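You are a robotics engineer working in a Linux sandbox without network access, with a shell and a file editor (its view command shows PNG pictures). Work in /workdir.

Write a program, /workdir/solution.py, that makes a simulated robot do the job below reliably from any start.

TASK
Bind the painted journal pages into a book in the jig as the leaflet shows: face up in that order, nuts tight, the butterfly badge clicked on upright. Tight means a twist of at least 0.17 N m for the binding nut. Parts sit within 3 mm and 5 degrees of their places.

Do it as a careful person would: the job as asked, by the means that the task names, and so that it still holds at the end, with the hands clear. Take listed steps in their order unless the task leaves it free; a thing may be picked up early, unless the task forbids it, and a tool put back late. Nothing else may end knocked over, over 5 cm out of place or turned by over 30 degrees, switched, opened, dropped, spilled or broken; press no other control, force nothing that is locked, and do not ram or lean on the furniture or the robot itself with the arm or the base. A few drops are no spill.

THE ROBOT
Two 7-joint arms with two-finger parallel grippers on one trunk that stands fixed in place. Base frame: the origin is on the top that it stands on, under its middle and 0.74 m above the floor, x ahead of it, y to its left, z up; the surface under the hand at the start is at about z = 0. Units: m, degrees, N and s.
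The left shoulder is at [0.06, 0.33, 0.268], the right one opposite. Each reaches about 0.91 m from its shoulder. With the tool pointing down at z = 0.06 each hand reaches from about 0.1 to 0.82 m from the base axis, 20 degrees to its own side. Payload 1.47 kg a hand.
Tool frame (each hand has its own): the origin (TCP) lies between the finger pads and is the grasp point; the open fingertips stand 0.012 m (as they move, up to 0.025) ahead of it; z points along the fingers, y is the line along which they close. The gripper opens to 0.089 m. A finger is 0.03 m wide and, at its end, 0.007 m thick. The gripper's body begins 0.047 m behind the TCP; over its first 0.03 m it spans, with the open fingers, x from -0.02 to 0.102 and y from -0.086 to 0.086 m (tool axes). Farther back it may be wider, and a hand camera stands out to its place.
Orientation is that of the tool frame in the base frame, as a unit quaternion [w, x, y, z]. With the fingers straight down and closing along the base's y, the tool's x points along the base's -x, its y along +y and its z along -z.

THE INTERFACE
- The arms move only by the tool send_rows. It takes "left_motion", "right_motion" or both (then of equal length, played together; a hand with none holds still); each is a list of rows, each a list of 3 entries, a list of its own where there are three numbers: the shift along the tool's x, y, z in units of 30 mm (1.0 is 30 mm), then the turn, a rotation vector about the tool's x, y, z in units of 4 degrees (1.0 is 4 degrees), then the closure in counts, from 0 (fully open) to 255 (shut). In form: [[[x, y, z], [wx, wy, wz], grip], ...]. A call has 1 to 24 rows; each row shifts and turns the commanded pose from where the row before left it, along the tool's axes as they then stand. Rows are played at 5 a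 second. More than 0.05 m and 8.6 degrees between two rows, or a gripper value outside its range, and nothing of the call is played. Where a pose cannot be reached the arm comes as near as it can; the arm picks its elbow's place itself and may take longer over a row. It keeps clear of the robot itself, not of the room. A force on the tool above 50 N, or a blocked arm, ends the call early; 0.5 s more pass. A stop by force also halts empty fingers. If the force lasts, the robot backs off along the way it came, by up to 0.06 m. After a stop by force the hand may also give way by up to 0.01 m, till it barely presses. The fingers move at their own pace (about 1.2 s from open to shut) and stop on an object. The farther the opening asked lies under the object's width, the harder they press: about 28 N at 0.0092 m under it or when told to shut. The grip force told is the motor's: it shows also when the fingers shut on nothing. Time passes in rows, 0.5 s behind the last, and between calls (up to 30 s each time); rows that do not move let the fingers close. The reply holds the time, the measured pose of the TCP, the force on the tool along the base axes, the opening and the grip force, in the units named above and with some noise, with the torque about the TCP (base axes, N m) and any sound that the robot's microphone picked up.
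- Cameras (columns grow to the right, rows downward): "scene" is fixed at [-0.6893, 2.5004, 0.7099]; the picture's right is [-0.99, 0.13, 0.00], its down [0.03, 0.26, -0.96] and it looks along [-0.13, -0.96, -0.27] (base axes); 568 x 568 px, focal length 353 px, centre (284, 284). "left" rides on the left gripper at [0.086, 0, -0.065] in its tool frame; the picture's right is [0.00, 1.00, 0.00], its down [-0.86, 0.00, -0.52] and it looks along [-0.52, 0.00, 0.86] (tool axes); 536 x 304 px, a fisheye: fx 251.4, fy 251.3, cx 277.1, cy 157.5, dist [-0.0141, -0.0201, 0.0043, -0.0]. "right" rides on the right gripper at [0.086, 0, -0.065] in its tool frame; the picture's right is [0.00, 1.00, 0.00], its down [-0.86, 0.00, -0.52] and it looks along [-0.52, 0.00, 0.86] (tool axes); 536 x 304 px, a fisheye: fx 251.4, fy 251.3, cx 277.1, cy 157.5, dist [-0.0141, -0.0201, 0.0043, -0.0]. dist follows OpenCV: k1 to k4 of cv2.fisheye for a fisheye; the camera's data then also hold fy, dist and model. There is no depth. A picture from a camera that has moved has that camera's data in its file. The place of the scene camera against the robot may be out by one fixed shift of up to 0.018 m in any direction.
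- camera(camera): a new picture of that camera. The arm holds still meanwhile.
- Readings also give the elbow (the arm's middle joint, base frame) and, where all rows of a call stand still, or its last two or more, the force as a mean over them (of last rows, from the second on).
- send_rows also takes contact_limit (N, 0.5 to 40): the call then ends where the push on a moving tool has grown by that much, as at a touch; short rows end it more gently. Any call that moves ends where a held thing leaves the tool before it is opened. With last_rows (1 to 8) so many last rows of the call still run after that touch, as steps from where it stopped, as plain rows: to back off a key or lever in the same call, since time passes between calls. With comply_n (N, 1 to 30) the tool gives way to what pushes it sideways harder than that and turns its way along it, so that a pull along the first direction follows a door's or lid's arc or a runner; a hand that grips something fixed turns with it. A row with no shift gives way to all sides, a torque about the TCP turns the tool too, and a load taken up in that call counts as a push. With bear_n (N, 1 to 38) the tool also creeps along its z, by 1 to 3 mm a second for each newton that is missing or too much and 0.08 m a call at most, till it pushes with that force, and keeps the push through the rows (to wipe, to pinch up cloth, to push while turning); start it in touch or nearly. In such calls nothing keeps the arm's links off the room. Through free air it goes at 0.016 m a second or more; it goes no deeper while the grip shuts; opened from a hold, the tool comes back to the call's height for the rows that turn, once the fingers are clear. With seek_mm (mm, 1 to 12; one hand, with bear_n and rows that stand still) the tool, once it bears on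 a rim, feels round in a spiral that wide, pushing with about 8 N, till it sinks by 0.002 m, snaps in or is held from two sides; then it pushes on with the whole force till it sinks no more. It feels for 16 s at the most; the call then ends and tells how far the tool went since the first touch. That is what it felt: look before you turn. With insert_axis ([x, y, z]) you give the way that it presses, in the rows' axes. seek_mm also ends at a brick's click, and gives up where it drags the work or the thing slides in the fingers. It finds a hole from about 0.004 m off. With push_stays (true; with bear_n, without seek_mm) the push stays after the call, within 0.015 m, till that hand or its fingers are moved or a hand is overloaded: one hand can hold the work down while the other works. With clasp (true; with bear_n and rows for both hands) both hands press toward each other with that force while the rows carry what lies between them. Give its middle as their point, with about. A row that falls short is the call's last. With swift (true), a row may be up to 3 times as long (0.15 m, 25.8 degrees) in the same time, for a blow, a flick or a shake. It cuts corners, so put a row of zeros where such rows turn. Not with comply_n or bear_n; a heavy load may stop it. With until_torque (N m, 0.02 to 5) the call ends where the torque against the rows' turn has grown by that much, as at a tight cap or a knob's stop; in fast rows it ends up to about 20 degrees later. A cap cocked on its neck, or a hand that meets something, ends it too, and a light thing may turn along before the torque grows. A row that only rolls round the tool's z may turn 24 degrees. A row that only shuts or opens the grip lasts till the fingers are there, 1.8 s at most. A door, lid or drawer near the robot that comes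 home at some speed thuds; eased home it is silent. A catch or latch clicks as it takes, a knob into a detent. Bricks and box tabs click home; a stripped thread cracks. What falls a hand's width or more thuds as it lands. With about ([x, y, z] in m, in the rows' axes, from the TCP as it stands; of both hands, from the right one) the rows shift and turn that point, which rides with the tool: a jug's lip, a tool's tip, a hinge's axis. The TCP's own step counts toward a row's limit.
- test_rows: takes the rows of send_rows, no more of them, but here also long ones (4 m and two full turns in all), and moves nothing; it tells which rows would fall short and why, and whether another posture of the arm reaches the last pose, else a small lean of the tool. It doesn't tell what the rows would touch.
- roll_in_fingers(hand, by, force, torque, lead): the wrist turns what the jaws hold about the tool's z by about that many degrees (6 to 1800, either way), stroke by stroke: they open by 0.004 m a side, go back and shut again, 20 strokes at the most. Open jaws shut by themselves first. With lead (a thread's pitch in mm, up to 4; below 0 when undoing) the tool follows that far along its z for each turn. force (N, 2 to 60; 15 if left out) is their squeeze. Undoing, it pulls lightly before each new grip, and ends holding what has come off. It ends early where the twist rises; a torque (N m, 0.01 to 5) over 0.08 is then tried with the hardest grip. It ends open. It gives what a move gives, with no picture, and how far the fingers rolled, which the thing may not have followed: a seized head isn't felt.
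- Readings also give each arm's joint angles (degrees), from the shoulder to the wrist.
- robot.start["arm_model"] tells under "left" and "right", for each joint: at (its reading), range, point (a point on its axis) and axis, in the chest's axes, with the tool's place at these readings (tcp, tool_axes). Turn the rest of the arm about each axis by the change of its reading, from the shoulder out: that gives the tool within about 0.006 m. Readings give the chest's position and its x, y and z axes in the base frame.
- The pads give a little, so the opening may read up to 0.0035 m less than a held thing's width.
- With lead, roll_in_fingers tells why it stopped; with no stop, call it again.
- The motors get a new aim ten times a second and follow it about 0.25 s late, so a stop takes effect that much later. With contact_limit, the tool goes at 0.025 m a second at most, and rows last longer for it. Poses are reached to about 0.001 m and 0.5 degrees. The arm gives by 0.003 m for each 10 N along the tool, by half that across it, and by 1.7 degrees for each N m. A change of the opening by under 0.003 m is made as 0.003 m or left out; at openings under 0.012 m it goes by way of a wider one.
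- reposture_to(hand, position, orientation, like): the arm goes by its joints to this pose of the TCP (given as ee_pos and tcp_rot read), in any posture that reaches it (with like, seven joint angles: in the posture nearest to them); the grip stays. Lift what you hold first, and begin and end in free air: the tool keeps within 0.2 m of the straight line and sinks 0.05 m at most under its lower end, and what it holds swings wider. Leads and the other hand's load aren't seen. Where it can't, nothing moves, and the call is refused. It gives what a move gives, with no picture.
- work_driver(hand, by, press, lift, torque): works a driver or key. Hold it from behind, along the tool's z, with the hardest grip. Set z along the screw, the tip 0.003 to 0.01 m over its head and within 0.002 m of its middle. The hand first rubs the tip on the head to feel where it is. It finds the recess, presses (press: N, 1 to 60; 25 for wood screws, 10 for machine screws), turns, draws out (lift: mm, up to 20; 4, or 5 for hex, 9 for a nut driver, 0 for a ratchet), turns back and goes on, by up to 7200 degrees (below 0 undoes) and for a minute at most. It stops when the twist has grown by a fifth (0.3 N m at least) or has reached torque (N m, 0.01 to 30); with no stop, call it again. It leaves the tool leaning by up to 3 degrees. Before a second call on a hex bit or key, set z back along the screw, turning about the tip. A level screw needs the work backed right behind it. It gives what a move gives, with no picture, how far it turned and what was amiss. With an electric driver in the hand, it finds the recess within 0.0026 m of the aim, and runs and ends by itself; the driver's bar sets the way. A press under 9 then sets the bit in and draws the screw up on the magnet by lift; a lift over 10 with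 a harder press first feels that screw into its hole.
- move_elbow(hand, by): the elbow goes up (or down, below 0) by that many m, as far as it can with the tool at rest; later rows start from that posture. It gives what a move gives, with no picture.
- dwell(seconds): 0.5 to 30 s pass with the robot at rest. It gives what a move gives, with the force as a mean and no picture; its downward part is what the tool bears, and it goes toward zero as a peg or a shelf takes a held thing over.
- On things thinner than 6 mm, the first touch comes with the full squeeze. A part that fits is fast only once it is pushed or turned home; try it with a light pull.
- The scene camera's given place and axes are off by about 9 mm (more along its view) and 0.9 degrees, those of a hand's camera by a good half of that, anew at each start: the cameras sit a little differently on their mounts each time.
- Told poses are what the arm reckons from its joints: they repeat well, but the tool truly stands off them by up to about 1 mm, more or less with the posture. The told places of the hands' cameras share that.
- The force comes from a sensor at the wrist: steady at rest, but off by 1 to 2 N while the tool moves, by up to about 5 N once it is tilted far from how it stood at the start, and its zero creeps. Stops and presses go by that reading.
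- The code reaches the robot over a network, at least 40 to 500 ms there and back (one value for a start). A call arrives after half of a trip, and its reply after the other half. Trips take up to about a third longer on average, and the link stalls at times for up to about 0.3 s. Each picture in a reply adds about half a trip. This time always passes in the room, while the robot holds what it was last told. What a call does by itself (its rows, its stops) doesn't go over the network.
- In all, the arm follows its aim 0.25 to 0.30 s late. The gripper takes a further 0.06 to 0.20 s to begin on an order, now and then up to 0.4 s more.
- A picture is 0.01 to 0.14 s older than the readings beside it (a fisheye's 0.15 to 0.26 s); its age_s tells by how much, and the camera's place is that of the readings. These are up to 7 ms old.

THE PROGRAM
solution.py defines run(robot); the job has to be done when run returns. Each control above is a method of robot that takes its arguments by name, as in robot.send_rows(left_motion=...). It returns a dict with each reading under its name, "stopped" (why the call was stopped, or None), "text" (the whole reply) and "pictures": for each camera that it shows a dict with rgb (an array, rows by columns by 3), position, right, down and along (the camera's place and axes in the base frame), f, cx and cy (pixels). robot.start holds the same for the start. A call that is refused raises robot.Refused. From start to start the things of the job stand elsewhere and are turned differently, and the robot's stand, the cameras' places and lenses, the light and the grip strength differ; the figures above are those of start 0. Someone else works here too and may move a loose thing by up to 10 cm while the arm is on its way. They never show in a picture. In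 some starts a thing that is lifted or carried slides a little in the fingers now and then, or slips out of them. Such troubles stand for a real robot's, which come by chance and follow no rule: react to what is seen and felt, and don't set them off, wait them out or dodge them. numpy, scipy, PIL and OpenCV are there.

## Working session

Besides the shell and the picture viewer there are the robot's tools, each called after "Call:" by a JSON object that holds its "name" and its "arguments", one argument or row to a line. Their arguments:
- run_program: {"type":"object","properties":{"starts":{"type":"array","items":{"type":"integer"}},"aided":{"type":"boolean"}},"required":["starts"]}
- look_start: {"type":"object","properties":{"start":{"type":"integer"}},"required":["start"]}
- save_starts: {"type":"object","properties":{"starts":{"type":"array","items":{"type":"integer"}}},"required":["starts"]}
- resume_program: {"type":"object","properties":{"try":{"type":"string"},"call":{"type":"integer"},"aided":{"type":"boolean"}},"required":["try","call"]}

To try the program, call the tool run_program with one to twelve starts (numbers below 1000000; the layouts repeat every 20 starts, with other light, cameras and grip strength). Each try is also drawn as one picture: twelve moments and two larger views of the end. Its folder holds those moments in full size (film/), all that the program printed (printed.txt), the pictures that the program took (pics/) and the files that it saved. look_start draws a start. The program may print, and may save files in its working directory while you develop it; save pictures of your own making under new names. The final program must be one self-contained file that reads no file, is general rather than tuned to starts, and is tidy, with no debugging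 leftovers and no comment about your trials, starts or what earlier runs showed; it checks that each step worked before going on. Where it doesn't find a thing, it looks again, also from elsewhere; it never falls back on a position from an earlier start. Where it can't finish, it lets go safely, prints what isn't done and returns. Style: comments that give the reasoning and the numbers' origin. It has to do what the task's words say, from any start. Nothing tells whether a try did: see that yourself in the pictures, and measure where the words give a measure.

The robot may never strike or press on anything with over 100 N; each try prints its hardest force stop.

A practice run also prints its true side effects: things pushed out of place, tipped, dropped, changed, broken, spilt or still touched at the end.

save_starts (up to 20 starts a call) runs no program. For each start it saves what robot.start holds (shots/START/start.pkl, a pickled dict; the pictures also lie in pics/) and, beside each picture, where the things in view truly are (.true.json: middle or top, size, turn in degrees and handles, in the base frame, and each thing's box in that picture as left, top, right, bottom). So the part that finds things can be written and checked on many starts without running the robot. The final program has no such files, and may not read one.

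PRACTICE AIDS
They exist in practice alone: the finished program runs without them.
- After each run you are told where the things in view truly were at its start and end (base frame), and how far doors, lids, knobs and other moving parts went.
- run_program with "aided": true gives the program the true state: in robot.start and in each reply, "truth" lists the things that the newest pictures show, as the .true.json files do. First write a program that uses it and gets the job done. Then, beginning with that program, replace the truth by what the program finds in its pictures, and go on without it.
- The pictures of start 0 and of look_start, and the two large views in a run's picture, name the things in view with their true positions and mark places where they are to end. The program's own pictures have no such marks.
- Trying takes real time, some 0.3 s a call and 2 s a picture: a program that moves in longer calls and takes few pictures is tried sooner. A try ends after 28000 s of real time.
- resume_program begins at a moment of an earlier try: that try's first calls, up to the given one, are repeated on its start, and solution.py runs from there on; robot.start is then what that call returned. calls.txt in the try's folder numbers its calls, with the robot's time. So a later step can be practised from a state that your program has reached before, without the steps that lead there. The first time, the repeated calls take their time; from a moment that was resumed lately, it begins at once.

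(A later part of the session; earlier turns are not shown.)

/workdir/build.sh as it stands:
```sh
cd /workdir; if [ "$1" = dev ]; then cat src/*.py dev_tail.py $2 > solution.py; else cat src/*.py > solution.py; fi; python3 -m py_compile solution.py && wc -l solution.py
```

```bash
cd /workdir && cat src/f_job.py
```

```text
# ---------------------------------------------------------------------------------------------
# The job
# ---------------------------------------------------------------------------------------------
TRIES = 8
CARRY_HEIGHT = 0.10    # of the TCP with a small part: its underside then passes 12 mm over the posts
TIGHT = 0.24           # N m; the task asks for 0.17, and the pads slip on a nut at about 0.35


class Binder:
    def __init__(self, robot):
        self.bench, self.readings = Bench(), dict(robot.start, clicked=False)
        self.left, self.right = (Arm(robot, hand, self.readings, self.bench.solids) for hand in ("left", "right"))
        self.left.other, self.right.other = self.right, self.left
        self.book = {}        # for each arm, where its own camera and joints put the book
        self.lookout = None   # the left hand's pose over the spine, its posture, and the book seen from there
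        self.held = None      # the arm that holds a part, the part, and the grip
        self.way_back = None  # by which a held sheet goes back on a rest
        self.bound_for_book = False   # whether it is held so that it can go on the posts
        self.surveys = 0
        self.failures = 0     # of the present step

    # Finding things
    def take_survey(self):
        """Pictures of the whole board and of the table by the robot; each time from other stations."""
        shift, swing = [((0, 0), 0), ((-0.04, 0.06), 25), ((0.02, -0.06), -25)][self.surveys % 3]
        self.surveys += 1
        views = {}
        for arm, side in ((self.left, 1), (self.right, -1)):
            arm.other.park()
            views[arm] = []
            for x, y, yaw in ((0.34, 0.13, 0), (0.34, 0.36, 0), (0.19, 0.12, 180), (0.24, 0.45, 180)):
                place = np.array([x + shift[0], side * (y + shift[1]), 0.24])
                poses = [Pose(place, turn(Z, yaw + swing + off) @ turn(Y, 8) @ DOWN) for off in (0, -20, 20, -40, 40)]
                if arm.begin([[pose] for pose in poses], [0, 0.3, 0.3, 0.6, 0.6]) is not None:
                    views[arm].append(arm.picture())
        return views

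    def note_survey(self, views, names, anyhow=False):
        """Sheets come first, as their paintings could be taken for the small parts."""
        self.bench.loose = [part for part in self.bench.loose if part.name not in names]
        for name in sorted(names, key=lambda name: name not in SHEETS):
            self.bench.note([part for view in views[self.left] + views[self.right]
                             for part in self.bench.detect(view, name, view.camera().p, (0.22, 0.3), anyhow)])

    def calibrate_over(self, arm, near, survey):
        """Roll the wrist over the jig to calibrate the camera, and find the posts with it."""
        arm.other.park()
        arm.lens.reset()
        centre = at_height(near.p, 0.15)
        if arm.begin([[Pose(centre, turn(Z, first + 90 * k) @ DOWN) for k in range(4)] for first in range(0, 360, 30)]) is None:
            raise Trouble(f"the {arm.hand} hand cannot be rolled over the jig")
        views = [arm.picture()]
        for _ in range(3):
            arm.play(arm.aim.toward(arm.aim.turned(turn(Z, 90), centre), 4))
            views.append(arm.picture())
        cover = calibrate(views, near, survey)
        if cover is None or fit_posts(views, cover) is None:
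            raise Trouble(f"the {arm.hand} camera does not make out the back cover and its posts")
        self.book[arm] = cover

    def find_everything(self):
        views = self.take_survey()
        all_views = views[self.left] + views[self.right]
        near = find_back_cover(all_views)
        if near is None:
            raise Trouble("the jig with the back cover is not to be seen")
        for arm in (self.right, self.left):
            self.calibrate_over(arm, near, views[arm])
        book = self.book[self.left]
        # The board's long edges tell its turn better than the small cover does.
        board = fit(all_views, rectangle(BOARD_HALF, BOARD_TOP), level(book.point(-JIG_ON_BOARD), BOARD_TOP, book.yaw),
                    flat_spread(0.002, 1), reaches=(5, 4, 4))[0]
        self.bench.jig = level(book.p, REST_TOP, board.yaw)
        self.bench.bound = [Part("back cover", level(book.p, REST_TOP + SHEETS["back cover"][1], book.yaw))]
        self.note_survey(views, [*list(SHEETS)[1:], *SMALL_PARTS])
        self.bench.rests = []
        for part in self.bench.loose:
            self.bench.note_rests(part)
        self.choose_lookout()

    def choose_lookout(self):
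        """Put the left camera over the spine line, where it sees both posts and a sheet above them."""
        book = self.book[self.left]
        camera = at_height(book.point([0, HOLE_ACROSS]), 0.175)
        turns = [book.R @ turn(Z, yaw) @ turn(X, -lean) @ turn(Z, 90) @ DOWN for yaw in (0, -15, 15) for lean in (22, 12)]
        poses = [Pose(camera - R @ CAMERA_ON_TOOL, R, FULL_OPENING) for R in turns]
        index = self.left.begin([[pose] for pose in poses], 0.1 * np.arange(len(poses)))
        if index is None:
            raise Trouble("the left camera cannot be brought over the posts")
        # The posts stand in the back cover, whose long edges give their place better than they do.
        cover, share, _ = fit([self.left.picture()], outline_of("back cover"), book, flat_spread(0.003, 1))
        if share < 0.5:
            raise Trouble("the left camera does not make out the back cover")
        self.lookout = poses[index], self.left.posture, cover

    def go_to_lookout(self):
        """Always in the same posture, so that the arm's own errors are the same as well."""
        pose, posture, _ = self.lookout
        if np.linalg.norm(self.left.aim.p - pose.p) > 1e-4 and not self.left.travel([pose], posture):
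            raise Trouble("the left camera cannot be brought over the posts")
        self.left.set_opening(FULL_OPENING)

    def arms_for(self, part):
        """The arms that may handle a part, the nearer first; the left one has to watch the sheets go on."""
        if part.name in SHEETS:
            return [self.right]
        return [self.left, self.right] if part.frame.p[1] > 0.2 else [self.right, self.left]

    def look_at(self, part, sideways=0.0):
        for arm in self.arms_for(part):
            arm.other.park()
            view = arm.look_at(part.frame.p, 0.2 if part.name in SHEETS else 0.16, sideways)
            if view:
                return view
        raise Trouble(f"no camera can be brought over the {part.name}")

    def examine(self, part):
        """Look at a part from right above and note just how it lies; returns whether it is there.

        It is sought far enough around to be found after a move of 10 cm.
        """
        bench = self.bench
        for _ in range(3):
            aimed, view = part.frame.p, self.look_at(part)
            seen = bench.detect(view, part.name, aimed, 0.12, anyhow=True)
            if not seen:
                return False
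            # Of two nuts, the nearer one is meant.
            best = max(seen, key=lambda other: other.score - 15 * (part.name == NUT) * np.linalg.norm((other.frame.p - aimed)[:2]))
            part.frame = best.frame
            if np.linalg.norm((part.frame.p - aimed)[:2]) < 0.03:
                break
        if part.name in (NUT, BADGE):
            part.frame = bench.resting(part.name, part.frame.p, np.eye(3))
        part.frame, share, _ = fit([view], outline_of(part.name), part.frame, flat_spread(0.003, 2))
        if part.name == BADGE:
            part.frame = butterfly_heading(view, part.frame)
        if part.name in SHEETS and (share < 0.6 or np.linalg.norm(part.frame.p - bench.homes[part.name].p) > 0.005):
            views = [view, self.look_at(part, sideways=0.09)]   # it is off its rest, and may be tilted
            guesses = strongest([(best.score, best.frame), *find_sheets_anyhow(view, part.name, aimed, np.full(2, 0.12))], 0.025)
            frame = sheet_pose(views, part.name, [frame for _, frame in guesses[:4]])
            if frame is None:
                return False
            part.frame = frame
        if part.name == NUT and share < 0.7:   # its outline is not round: it may lean on an edge or stand on its rim
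            frame = nut_pose([view, self.look_at(part, sideways=0.09)], part.middle())
            if frame is None and best.score <= GUESS:
                return False
            if frame is not None and Part(NUT, frame).tilt() > 12:
                part.frame = bench.resting(NUT, Part(NUT, frame).middle(), frame.R)
        # Nuts that were seen from afar may be misplaced, and one may have been moved to where the fingers are to go.
        bench.loose = [other for other in bench.loose if other is part or other.name != NUT
                       or np.linalg.norm((other.frame.p - part.frame.p)[:2]) > 0.06]
        bench.note(bench.detect(view, NUT, aimed, 0.12, anyhow=part.name == NUT))
        return True

    def locate(self, name):
        """A loose part of that name, just examined. If none is where it was, the whole table is searched anew."""
        bench = self.bench
        for search in (False, True):
            if search:
                self.note_survey(self.take_survey(), [name], anyhow=True)
            for part in sorted((part for part in bench.loose if part.name == name), key=lambda part: -part.score):
                if self.examine(part):
                    return part
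                bench.loose.remove(part)
        raise Trouble(f"no {name} is to be seen")

    def check_still_there(self, arm, part):
        """A last look from just above the part: someone may have moved it while the arm was on its way."""
        view = arm.picture()
        if part.name in SHEETS:
            frame, share, _ = fit([view], outline_of(part.name), part.frame, flat_spread(0.003, 1), reaches=(5, 3, 2))
            there = share > 0.2 and np.linalg.norm(frame.p - part.frame.p) < 0.008
        else:   # a pixel is about half a millimetre here
            there = any(np.linalg.norm(view.project(other.middle()) - view.project(part.middle())) < 12
                        for other in self.bench.detect(view, part.name, part.frame.p, 0.02, anyhow=True))
        if not there:
            raise Trouble(f"the {part.name} no longer shows where it was")

    def variety(self, count):
        """Costs that make each new attempt at a step prefer other ways than the last one did."""
        return np.random.default_rng(self.failures).uniform(0, 0.15 * min(self.failures, 3), count)

    def check_hold(self):
        arm, part, _ = self.held
        if not arm.holds(*grip_width(part.name)):
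            raise Trouble(f"the {arm.hand} hand does not hold the {part.name}")

    # Sheets
    def ways_to_book(self, part, solids):
        """(cost, way to take it, way back, whole path) for a sheet held well and by its fore edge."""
        ways = []
        for cost, way, _, _ in clear_ways(part, 0, SCOOPS, solids):
            low = sheet_over(self.book[self.right], way.grip, 0.048)
            release = letting_go(low, way.grip.carried_by(low), SHEETS[part.name][0], self.bench.book_top())
            if hand_clearance([low, *release], solids).min() > ROOM:
                ways.append((cost, way, way, [*way.corners(), *self.waypoints(part, way.grip), low, release[-1]]))
        return ways[:80]

    def ways_to_rest(self, part, solids):
        """The same for laying a sheet on a rest from which it can go to the book; for that, any edge will do."""
        homes = [home for home in self.bench.free_homes(part) if self.ways_to_book(home, solids)]
        ways = []
        for quarter in range(4):
            for (cost, way, scoop, hold), home in product(clear_ways(part, quarter, SCOOPS + TIGHT_SCOOPS, solids)[:30], homes):
                back = sheet_way(home, quarter, (*SCOOPS[2][:3], *scoop[3:]), *hold)
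                if hand_clearance(back.poses(), solids).min() > ROOM:
                    path = [*way.corners(), *back.corners()[::-1], station(back.above)]
                    ways.append((cost + np.linalg.norm(back.under.p - way.under.p), way, back, path))
        return ways

    def waypoints(self, part, grip):
        """Poses that bring a sheet, above all parts, to where it waits for the left camera.

        No finger gets under a sheet that has slipped out and lies flat on the bare board. So the way
        leads over the strip's end or the white page and on beside the jig, where an edge would stay up.
        """
        book = self.book[self.right]
        side = np.clip(book.local(part.frame.p)[1], -0.2, 0.2)
        return [sheet_over(book, grip, 0.11).shifted(book.R @ [x, y, 0]) for x, y in ((0.07, side), (0.05, -0.05))]

    def take_sheet(self, arm, part, to_book):
        """Lift a sheet by its faces; returns whether the arm has a way to."""
        arm.other.park()
        ways = (self.ways_to_book if to_book else self.ways_to_rest)(part, self.bench.solids(without=part))
        index = arm.begin([item[3] for item in ways], [item[0] for item in ways] + self.variety(len(ways)))
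        if index is None:
            return False
        _, way, self.way_back, _ = ways[index]
        self.check_still_there(arm, part)
        arm.move(way.above, way.before)
        if not arm.feel(way.under, step=0.005) and np.linalg.norm(arm.aim.p - way.under.p) > 0.003:
            arm.move(way.before)
            raise Trouble(f"the finger met something on its way under the {part.name}")
        arm.play(way.arc)   # in three quick rows: tipped slowly, the sheet hops forward on its rest
        arm.set_opening(0)
        if not arm.holds(*grip_width(part.name)):
            self.withdraw(arm, way)
            raise Trouble(f"the jaws did not shut on the {part.name} alone")
        self.held, self.bound_for_book = (arm, part, way.grip), to_book
        arm.move(way.lifted, step=0.02)
        return True

    def withdraw(self, arm, way):
        arm.set_opening(way.under.opening)
        arm.move(*way.poses()[::-1], step=0.007)

    def return_sheet(self):
        """Lay the held sheet down, by the reverse of the way that it would be taken from there."""
        (arm, part, _), way = self.held, self.way_back
        height = max(arm.aim.p[2], way.lifted.p[2])
        arm.play(arm.line([arm.aim.raised_to(height), way.lifted.raised_to(height)], 0.03))
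        arm.feel(way.arc[-1].opened(0), step=0.005)
        self.held, part.frame = None, way.sheet
        self.withdraw(arm, way)

    def fetch_sheet(self, name):
        part = self.locate(name)
        if self.take_sheet(self.right, part, to_book=True):
            return
        if not any(self.take_sheet(arm, part, to_book=False) for arm in (self.left, self.right)):
            raise Trouble(f"there is no way to get a finger under the {name}")
        self.return_sheet()
        if not (self.examine(part) and self.take_sheet(self.right, part, to_book=True)):
            raise Trouble(f"the {name} did not come to lie on a rest")
< truncated lines 269-373 >
...with costs.

        With awkward, the hand may also lean and take the part off its middle.
        """
        solids, ways, width = self.bench.solids(without=part), [], SMALL_PARTS[part.name][0]
        walls = [solid for solid in solids if solid.centre[2] + solid.half[2] > self.bench.ground_under(part.middle())]
        yaws, leans, offsets = np.arange(0, 360, 30) + self.bench.jig.yaw, (0,), [[(0, 0)]]
        if awkward:
            leans, offsets = range(-50, 51, 10), [list(product(np.arange(-0.016, 0.017, 0.002), (0, 0.0024, -0.003)))]
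        if part.name == STRIP:   # where it is taken along its length matters to the arm, not to the hand
            yaws = np.array([0, 180]) + part.frame.yaw
            offsets = [[(aside, 0)] for aside in [0, -0.02, 0.02] + [-0.045, 0.045] * awkward]
        elif part.tilt() > 1:   # the jaws then have to close along its level diameter
            yaws = np.array([90, 270]) + heading(part.frame.R[:, 1])
        for yaw, lean, choices in product(yaws, leans, offsets):
            grasps = []
            for aside, higher in choices:
                grasp = grasp_from_above(part, yaw, lean, aside, higher)
                if grasp is None:
                    continue
                poses = [grasp.shifted(0.012 * k * Z) for k in range(4)] + [grasp.opened(width)]
                if hand_clearance(poses, solids).min() > 0.0008:
                    gap = min(hand_clearance(poses, walls).min(), 0.008)
                    grasps.append((abs(lean) / 60 + 15 * abs(aside) + 70 * max(higher, 0) - 50 * gap, grasp))
            if not grasps:
                continue
            cost, grasp = min(grasps, key=lambda item: item[0])
            ends = [part.frame.in_hand(grasp).tool_for(place) for place in places]
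            gaps = hand_clearance([end.opened(grasp.opening) for end in ends], solids)
            # Little turning is best, and a nut that is let go aslant may skid.
            costs = [0.05 * np.linalg.norm(rotation_vector(grasp.R.T @ end.R)) + Part(part.name, place).tilt() / 200
                     for end, place in zip(ends, places)]
            for i in [i for i in np.argsort(costs) if gaps[i] > 0.0008][:3]:
                ways.append((cost + costs[i], [grasp.shifted(0.036 * Z), grasp, grasp.raised_to(CARRY_HEIGHT).opened(0),
                                               ends[i].raised_to(CARRY_HEIGHT), ends[i]]))
        return ways

    def carry(self, arm, part, places, awkward=False):
        """Take a small part from above and bring it over one of the places; returns that, or None with no way."""
        arm.other.park()
        ways = self.small_ways(part, places, awkward)
        index = arm.begin([path for _, path in ways], [cost for cost, _ in ways] + self.variety(len(ways)), awkward)
        if index is None:
            return None
        above, grasp, _, over, end = ways[index][1]
        self.check_still_there(arm, part)
        arm.move(above, grasp.shifted(0.015 * Z))
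        if not arm.feel(grasp) and np.linalg.norm(arm.aim.p - grasp.p) > 0.003:
            raise Trouble(f"the fingers met something on their way down to the {part.name}")
        arm.set_opening(0)
        self.held = arm, part, part.frame.in_hand(arm.aim)
        if not arm.holds(*grip_width(part.name)):
            self.let_go()
            raise Trouble(f"the jaws did not shut on the {part.name} as it was seen")
        arm.lift_to(CARRY_HEIGHT, step=0.015)
        arm.move(over, step=0.025)
        self.check_hold()
        return part.frame.in_hand(grasp).carried_by(end)

    def see_held_part(self):
        """Correct the grip by what the hand's own camera shows: a part may slide or turn between the pads."""
        arm, part, grip = self.held
        view, tool, outline = arm.picture(), arm.measured(), outline_of(part.name)
        self.check_hold()
        centred = Frame(grip.p * [1, 0, 1], grip.R)   # the jaws centre it along their closing line
        starts = [Frame(centred.p + [dx, 0, dz], centred.R).carried_by(tool) for dx, dz in product((0, -0.003, 0.003), repeat=2)]
        spread = np.array([0.003, 0.003, 0.002, 0.03, 0.03, 0.02])
        frame, share, _ = best_fit([view], outline, starts, spread, (5, 3, 2))
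        if share < 0.3:
            raise Trouble(f"the {arm.hand} camera does not make out the {part.name} in the hand")
        self.held = arm, part, frame.in_hand(tool)
        return view

    def let_go(self):
        """Open round the held small part, which stands on something, and rise from it."""
        arm, part, grip = self.held
        part.frame, self.held = grip.carried_by(arm.aim), None
        arm.set_opening(SMALL_PARTS[part.name][0] + 0.012)
        arm.rise(0.04)

    def set_down(self, place):
        arm, _, grip = self.held
        low = grip.tool_for(place)
        arm.move(low.raised_to(max(arm.aim.p[2], CARRY_HEIGHT)), low.shifted(0.012 * Z))
        arm.feel(low.shifted(-0.003 * Z), step=0.002)
        self.let_go()

    def bring_into_the_open(self, part):
        """Lay a part that no plumb hand can take to the book flat on the open board.

        A nut that is let go at up to 40 degrees falls flat; only beyond 65 would it stay on its rim.
        """
        spot, tilts = self.bench.free_place(part.frame.p), (0, 20, 40, 140, 160, 180) if part.tilt() > 1 else (0,)
        places = [self.bench.resting(part.name, spot, turn(Z, yaw) @ turn(Y, tilt)) for yaw in range(0, 360, 90) for tilt in tilts]
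        for arm in self.arms_for(part):
            place = self.carry(arm, part, places, awkward=True)
            if place:
                return self.set_down(place)
        raise Trouble(f"neither hand can take the {part.name} where it lies")

    def fetch(self, name, local, top, yaws):
        """Bring a small part over its place in the book; returns the arm and that place."""
        part = self.locate(name)
        # Where the direct way keeps failing, it may be too tight.
        for direct in (False,) if self.failures % 3 == 2 else (True, False):
            if not direct:
                self.bring_into_the_open(part)
                if not self.examine(part):
                    break
            for arm in self.arms_for(part) if part.tilt() < 1 else []:
                place = self.carry(arm, part, [self.in_book(arm, local, top, yaw) for yaw in yaws])
                if place:
                    return arm, place
        raise Trouble(f"the {name} cannot be taken to the book")

    def in_book(self, arm, local, top, yaw=0):
        book = self.book[arm]
        return level(book.point(local), top, book.yaw + yaw)

    def seen_in_book(self, name, local, top):
        """The part of that name if a look from above shows it at that place in the book; else None."""
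        self.left.park()
        place, reach = self.in_book(self.right, local, top), np.full(2, 0.008)
        view = self.right.look_at(place.p, 0.17 if name == STRIP else 0.14)
        if view is None:
            raise Trouble("the right camera cannot be brought over the book")
        # The posts fill the holes now, so the strip is told by its brown and a nut by its rim alone.
        if name == STRIP:
            found = [item for item in find_rectangles(view, place, STRIP_HALF, reach, (-3, 0, 3), 0.001) if is_brown(view, item[1])]
        else:
            found = find_discs(view, place, NUT_RADIUS, reach, 0.6) if name == NUT else find_badges(view, place, reach)
        if not found:
            return None
        frame = fit([view], outline_of(name), max(found, key=lambda item: item[0])[1], flat_spread(0.002, 1))[0]
        if np.linalg.norm(frame.p - place.p) > 0.003:
            return None
        self.bench.loose = [part for part in self.bench.loose
                            if part.name != name or np.linalg.norm((part.frame.p - place.p)[:2]) > 0.02]
        return butterfly_heading(view, frame) if name == BADGE else frame

    def put_in_book(self, name, local, top, put):
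        """Have a small part lie at its place, by calling put unless a former attempt has left it there."""
        frame = self.seen_in_book(name, local, top) if self.failures else None
        if frame is None:
            put(local, top)
            frame = self.seen_in_book(name, local, top)
        if frame is None:
            raise Trouble(f"the {name} does not sit at its place in the book")
        return frame

    def put_strip(self, local, top):
        arm, place = self.fetch(STRIP, local, top, (0, 180))
        hover = POST_TOP + STRIP_THICK + 0.004
        # From beside the posts one picture shows both them and the strip, so the camera's errors cancel.
        arm.move(self.held[2].tool_for(level(place.p - 0.03 * self.book[arm].R[:, 1], hover, place.yaw)))
        posts = fit_posts([self.see_held_part()], self.book[arm]) or self.book[arm]
        yaw = posts.yaw + 180 * round((place.yaw - posts.yaw) / 180)
        arm.settle(self.held[2].tool_for(level(posts.point(local), hover, yaw)))
        low = arm.aim.shifted((top + 0.001 - hover) * Z)
        if not arm.feel(low, step=0.0015) and arm.aim.p[2] > low.p[2] + 0.003:
            arm.bear(5, seek_mm=3)
        if arm.measured().p[2] > low.p[2] + 0.004:
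            raise Trouble("the spine strip did not go onto the posts")
        self.let_go()

    def bind_strip(self):
        top = self.bench.book_top() + STRIP_THICK
        strip = self.put_in_book(STRIP, [0, HOLE_ACROSS], top, self.put_strip)
        self.press(strip.p, f"the {STRIP} does not lie flat")
        self.bench.bound.append(Part(STRIP, strip))

    def put_round(self, name, yaws, local, top):
        """Set a nut on its post or the badge on its stud, which it sinks onto by 3 or 4 mm."""
        arm, place = self.fetch(name, local, top, yaws)
        arm.move(self.held[2].tool_for(place).shifted(0.012 * Z))
        self.see_held_part()
        arm.settle(arm.aim.shifted(place.p + 0.007 * Z - self.held[2].carried_by(arm.aim).p))
        arm.bear(6, seek_mm=4)
        self.check_hold()
        self.let_go()

    def grasp_in_book(self, part, swings):
        """Put the right hand's open fingers round a part in the book, with room to turn it by those angles."""
        arm = self.right
        grasps = [grasp_from_above(part, yaw) for yaw in range(0, 360, 45)]
        paths = [[grasp.shifted(0.04 * Z), grasp, *[grasp.turned(turn(Z, swing), grasp.p) for swing in swings]] for grasp in grasps]
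        index = arm.begin(paths)
        if index is None:
            raise Trouble(f"the right hand cannot be brought over the {part.name}")
        arm.move(paths[index][0], grasps[index].shifted(0.015 * Z))
        if not arm.feel(grasps[index]):
            raise Trouble(f"the fingers met something on their way down to the {part.name}")

    def bind_nut(self, post):
        arm, home = self.right, self.bench.book_top() + STRIP_THICK + NUT_HEIGHT
        nut = self.put_in_book(NUT, post, home + THREAD_TRAVEL, partial(self.put_round, NUT, range(0, 360, 90)))
        # A former attempt may have run the nut part of the way down.
        top = self.press(nut.p) if self.failures else nut.p[2]
        self.grasp_in_book(Part(NUT, self.in_book(arm, post, top)), (75, -75))
        for _ in range(5):   # a call makes nearly three turns
            reply = arm.call("roll_in_fingers", hand=arm.hand, by=1800, force=15, torque=TIGHT, lead=1000 * THREAD_PITCH)
            arm.aim = arm.measured()
            if reply["stopped"]:
                break
        arm.rise(0.04)
        if "rose to the torque" not in (reply["stopped"] or ""):
            raise Trouble(f"the nut did not get tight: {reply['stopped']}")
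        self.press(self.in_book(arm, post, home).p, "the nut is not down on the strip")
        self.bench.bound.append(Part(NUT, self.in_book(arm, post, home)))

    def bind_badge(self):
        arm, home = self.right, self.bench.book_top() + BADGE_HEIGHT
        badge = self.put_in_book(BADGE, STUD, home, partial(self.put_round, BADGE, (0,)))
        askew = wrap(self.book[arm].yaw - badge.yaw)
        if abs(askew) > 1.5:
            self.grasp_in_book(Part(BADGE, badge), (askew,))
            arm.set_opening(0)
            self.held = arm, Part(BADGE, badge), badge.in_hand(arm.aim)
            arm.move(arm.aim.turned(turn(Z, askew), arm.aim.p))
            self.let_go()
        # Pushed by the jaws, the badge would slide between them before it clicks at about 18 N.
        self.press(badge.p, force=25)
        if not self.readings["clicked"]:
            raise Trouble("the badge did not click")
        badge = self.seen_in_book(BADGE, STUD, home)
        if badge is None or abs(wrap(self.book[arm].yaw - badge.yaw)) > 4:
            raise Trouble("the badge does not sit upright on its stud")

    # Running the steps
    def make_safe(self):
        """After a mishap: bring the hands up into free air, and put down what cannot go on to the book."""
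        for arm in (self.left, self.right):
            arm.lift_to(CARRY_HEIGHT, step=0.015)
        if not self.held:
            return
        arm, part, grip = self.held
        arm.call("dwell", seconds=1.5)   # empty fingers are shut by then
        now = grip.carried_by(arm.measured())
        if arm.read("grip_width") < 0.001:
            self.held, part.frame = None, level(now.p, part.frame.p[2], now.yaw)   # it is to be sought below the hand
        elif part.name not in SHEETS:
            self.set_down(self.bench.resting(part.name, self.bench.free_place(now.p), now.R))
        elif not (self.bound_for_book and arm.holds(*grip_width(part.name))) or self.failures % 3 == 0:
            self.return_sheet()   # where threading keeps failing, a new grip may help

    def attempt(self, step):
        for self.failures in range(TRIES):
            try:
                if self.failures:
                    self.make_safe()
                step()
                return True
            except Trouble as trouble:
                print(f"  {trouble}")
        return False

    def steps(self):
        yield "find the jig and the parts", self.find_everything
        for name in list(SHEETS)[1:]:
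            yield f"lay the {name} on the posts", partial(self.bind_sheet, name)
        yield "lay the spine strip on the posts", self.bind_strip
        yield "tighten the far nut", partial(self.bind_nut, [HOLE_ALONG, HOLE_ACROSS])
        yield "tighten the near nut", partial(self.bind_nut, [-HOLE_ALONG, HOLE_ACROSS])
        yield "click the badge on", self.bind_badge


def run(robot):
    binder = Binder(robot)
    steps = list(binder.steps())
    while steps and binder.attempt(steps[0][1]):
        print(f"done: {steps.pop(0)[0]}")
    if steps:
        print("NOT done: " + "; ".join(text for text, _ in steps))
    try:
        binder.bound_for_book = False
        binder.make_safe()
        binder.right.park()
        binder.left.park()
    except Trouble as trouble:
        print(trouble)
```

```bash
cd /workdir && sh build.sh dev && sed -n 266,376p src/f_job.py && cat dev_tail.py
```

```text
2084 solution.py
        self.return_sheet()
        if not (self.examine(part) and self.take_sheet(self.right, part, to_book=True)):
            raise Trouble(f"the {name} did not come to lie on a rest")

    def see_held_sheet(self, search):
        """Correct the grip by what the left camera shows of the sheet."""
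        arm, part, grip = self.held
        view, tool = self.left.picture(), arm.measured()
        guess, outline = grip.carried_by(tool), outline_of(part.name)
        starts = [guess]
        if search:
            half = np.full(2, SHEETS[part.name][0])
            found = find_rectangles(view, guess, half, np.full(2, 0.03), np.arange(-12, 13, 1.5), 0.001, 0.2)
            starts += [frame for _, frame in found if spine_shows(view, frame, part.name)][:4]
        spread = np.array([0.003, 0.003, 0.003, 0.02, 0.02, 0.03])
        frame, share, _ = best_fit([view], outline, starts, spread, (6, 3, 2, 1.5))
        if share < 0.4 or not spine_shows(view, frame, part.name):
            raise Trouble(f"the left camera does not make out the {part.name} in the hand")
        self.held = arm, part, frame.in_hand(tool)
        return frame

    def thread_sheet(self):
        """Bring the held sheet's holes over the posts and lower it onto them, all by sight.

        The sheet gives in the pinch, so the wrist cannot feel whether the posts have gone in.
        """
        arm, part, grip = self.held
        book = self.lookout[2]
        arm.move(*self.waypoints(part, grip))
        self.check_hold()
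        part.frame = grip.carried_by(arm.aim)   # the left arm is to keep clear of it
        self.go_to_lookout()
        if self.failures % 2:   # a miss may have shifted the back cover, which has 1 mm of play in the jig
            book = fit_posts([self.left.picture()], book) or book
        arm.move(sheet_over(book, grip, POST_TOP + 0.018))
        self.see_held_sheet(search=True)
        holes = np.array([[-HOLE_ALONG, HOLE_ACROSS], [HOLE_ALONG, HOLE_ACROSS]])
        for allowed in np.linspace(0.0006, 0.001, 6):   # the holes have 1 mm to spare
            arm.settle(sheet_over(book, self.held[2], POST_TOP + 0.007))
            miss = self.see_held_sheet(search=False).point(holes) - book.point(holes)
            if np.linalg.norm(miss[:, :2], axis=1).max() < allowed:
                break
        else:
            raise Trouble(f"the holes of the {part.name} do not come to rest over the posts")
        grip, over = self.held[2], arm.aim
        arm.feel(over.shifted(-0.011 * Z), step=0.002)
        if self.see_held_sheet(search=False).point(holes)[:, 2].max() > POST_TOP - 0.001:
            self.held = arm, part, grip
            arm.move(over.shifted(0.01 * Z))
            raise Trouble(f"the {part.name} did not go onto the posts")
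        arm.feel(over.shifted(-0.019 * Z), step=0.002)

    def release_sheet(self):
        arm, part, grip = self.held
        book, (half, thick) = self.lookout[2], SHEETS[part.name]
        sheet, floor = grip.carried_by(arm.aim), self.bench.book_top()
        opened, dipped, back = letting_go(arm.aim, sheet, half, floor)
        self.held = None
        self.bench.loose.remove(part)
        self.bench.bound.append(Part(part.name, level(book.p, floor + thick, book.yaw)))
        arm.set_opening(opened.opening)
        arm.feel(dipped, step=0.002)
        arm.feel(back, step=0.005)
        arm.play([arm.aim.shifted(turn(Z, sheet.yaw) @ [0, -0.01, 0.015])])
        arm.lift_to(0.15)

    def bind_sheet(self, name):
        if self.bench.bound[-1].name != name:
            if not self.held:
                self.fetch_sheet(name)
            self.thread_sheet()
            self.release_sheet()
        place = self.bench.bound[-1].frame
        self.go_to_lookout()
        view = self.left.picture()
        frame, share, _ = fit([view], outline_of(name), place, np.array([0.002, 0.002, 0.003, 0.03, 0.03, 0.02]))
        if share < 0.4 or np.linalg.norm(frame.p - place.p) > 0.003 or not spine_shows(view, frame, name):
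            self.press(place.point([0, HOLE_ACROSS - 0.005]))   # it may have jammed on the posts
            self.right.park()
            raise Trouble(f"the {name} does not lie flat on the posts")

    def press(self, spot, complaint=None, force=7):
        """Press straight down on a spot with the right hand's shut fingertips; returns the height felt.

        With a complaint, it is a failure if that is over 2 mm above the spot.
        """
        arm = self.right
        self.left.park()
        touches = [Pose(spot + tip_reach(0) * Z, turn(Z, yaw) @ DOWN) for yaw in range(0, 360, 45)]
        index = arm.begin([[touch.shifted(0.04 * Z), touch] for touch in touches])
        if index is None:
            raise Trouble("the right hand cannot be brought over the book")
        arm.move(touches[index].shifted(0.012 * Z))
        arm.set_opening(0)
        for _ in range(5):   # till the hand has come to rest
            before = arm.measured().p[2]
            arm.bear(force, rows=10)
            if before - arm.measured().p[2] < 0.001:
                break
        height = arm.measured().p[2] - tip_reach(0)
        arm.rise(0.04)
        if complaint and height > spot[2] + 0.002:
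            raise Trouble(complaint)
        return height

    # Small parts
    def small_ways(self, part, places, awkward):
        """Paths (over the part, at it, lifted, over a place, at it) that keep the hand clear, with costs.

        With awkward, the hand may also lean and take the part off its middle.
        """


# ---- development logging (not part of the final program)
import pickle as _pickle, builtins as _builtins, sys as _sys, time as _time
np.set_printoptions(precision=4, suppress=True, linewidth=200)
_LOG = open('log.txt', 'w'); _STATE = dict(t=0, n=0, truth=[]); _PICS = []
def _log(*a): _builtins.print('%4d %6.1f' % (_STATE['n'], _STATE['t']), *a, file=_LOG, flush=True)
def print(*a): _builtins.print('[%d]' % _STATE['t'], *a); _log('PRINT', *a)
def _caller():
    f = _sys._getframe(2); names = []
    while f:
        if isinstance(f.f_locals.get('self'), Binder) and f.f_code.co_name not in ('attempt',) and f.f_code.co_name[0] != '_': names.append(f.f_code.co_name)
        f = f.f_back
    return '<'.join(names[:2])
def _tr(t): return '%s %s y%s t%s z%s' % (t['name'][:6], t['centre'], t['yaw'], t['tilt'], t['foot_top_z'])
def _dump(B): return dict(loose=[(p.name, tuple(p.frame), p.score) for p in B.loose], bound=[(p.name, tuple(p.frame)) for p in B.bound], homes={k: tuple(p) for k, p in B.homes.items()}, rests=[(r.centre, r.half, r.R) for r in B.rests])
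class _Proxy:
    def __init__(s, robot): s._r = robot; s.start = robot.start; s.Refused = robot.Refused; s.readings = dict(robot.start)
    def __getattr__(s, name):
        def call(**kw):
            _STATE['n'] += 1
            try: r = getattr(s._r, name)(**kw)
            except s.Refused as e: _log(_caller(), name, 'REFUSED', str(e)[:160]); raise
            s.readings.update(r); _STATE['t'] = r.get('time', _STATE['t'])
            if 'truth' in r: _STATE['truth'] = [t for t in r['truth'] if 'yaw' in t]
            h = kw.get('hand') or kw.get('camera') or ('left' if 'left_motion' in kw else 'right')
            extra = [l for l in r['text'].split('\n') if l and not l.startswith(('left_', 'right_', 'time', 'chest', 'left joints', 'right joints', 'truth'))]
            R = s.readings
            if name == 'test_rows': _log(_caller(), name, r['text'][:200].replace('\n', ' ')) if 'fall short' in r['text'] else 0
            elif name == 'camera':
                _PICS.append(dict(n=_STATE['n'], who=_caller(), hand=h, pic=r['pictures'][h], truth=_STATE['truth'], readings={k: R[k] for k in R if k.startswith(('left', 'right'))},
                                  gain={a.hand: a.lens.gain.copy() for a in (_STATE['b'].left, _STATE['b'].right)}, bench=_dump(_STATE['b'].bench), lens={a.hand: a.lens.offset.copy() for a in (_STATE['b'].left, _STATE['b'].right)}))
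                _log(_caller(), 'camera', h, '#%d' % (len(_PICS) - 1))
            elif name != 'dwell':
                _log(_caller(), name[:6], h[0], {k: v for k, v in kw.items() if k in ('contact_limit', 'bear_n', 'seek_mm')} or '', R[h + '_ee_pos'], 'w', R[h + '_grip_width'], 'F', R[h + '_force'],
                     np.round(R[h + '_joint angles']).astype(int).tolist() if name[0] == 'r' or 'short' in r['text'] else '', extra or '')
            return r
        return call
_fit = fit
def fit(views, outline, frame, spread, *a, **k):
    r = _fit(views, outline, frame, spread, *a, **k); F = r[0]
    near = [t for t in _STATE['truth'] if np.linalg.norm(np.array(t['centre'][:2]) - F.p[:2]) < .012 and 'board' not in t['name']]
    near = sorted(near, key=lambda t: abs(t['centre'][2] - F.p[2] + .003))[:1]
    _log('    fit', _caller(), F.p, 'y%.1f tilt%.1f sh%.2f' % (F.yaw, np.degrees(np.arccos(min(1, F.R[2, 2]))), r[1]), '| TRUE' * len(near), *map(_tr, near))
    return r
_sp = sheet_pose
def sheet_pose(views, name, near):
    global fit
    keep, fit = fit, _fit
    try: F = _sp(views, name, near)
    finally: fit = keep
    t = [t for t in _STATE['truth'] if name.split()[0] in t['name']]
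    _log('    pose', name, F and '%s y%.1f tilt%.1f' % (F.point([0, 0, -.00125]), F.yaw, np.degrees(np.arccos(min(1, F.R[2, 2])))), '| TRUE', *map(_tr, t))
    return F
_init = Binder.__init__
def _init2(self, robot): _STATE['b'] = self; _init(self, robot)
Binder.__init__ = _init2
_run = run
def run(robot):
    try: _run(_Proxy(robot))
    finally:
        b = _STATE['b']
        _pickle.dump(dict(pics=_PICS, start={k: v for k, v in robot.start.items() if k != 'pictures'}, jig=b.bench.jig and tuple(b.bench.jig),
                          book={a.hand: f and tuple(f) for a, f in b.book.items()}), open('data.pkl', 'wb'))
```

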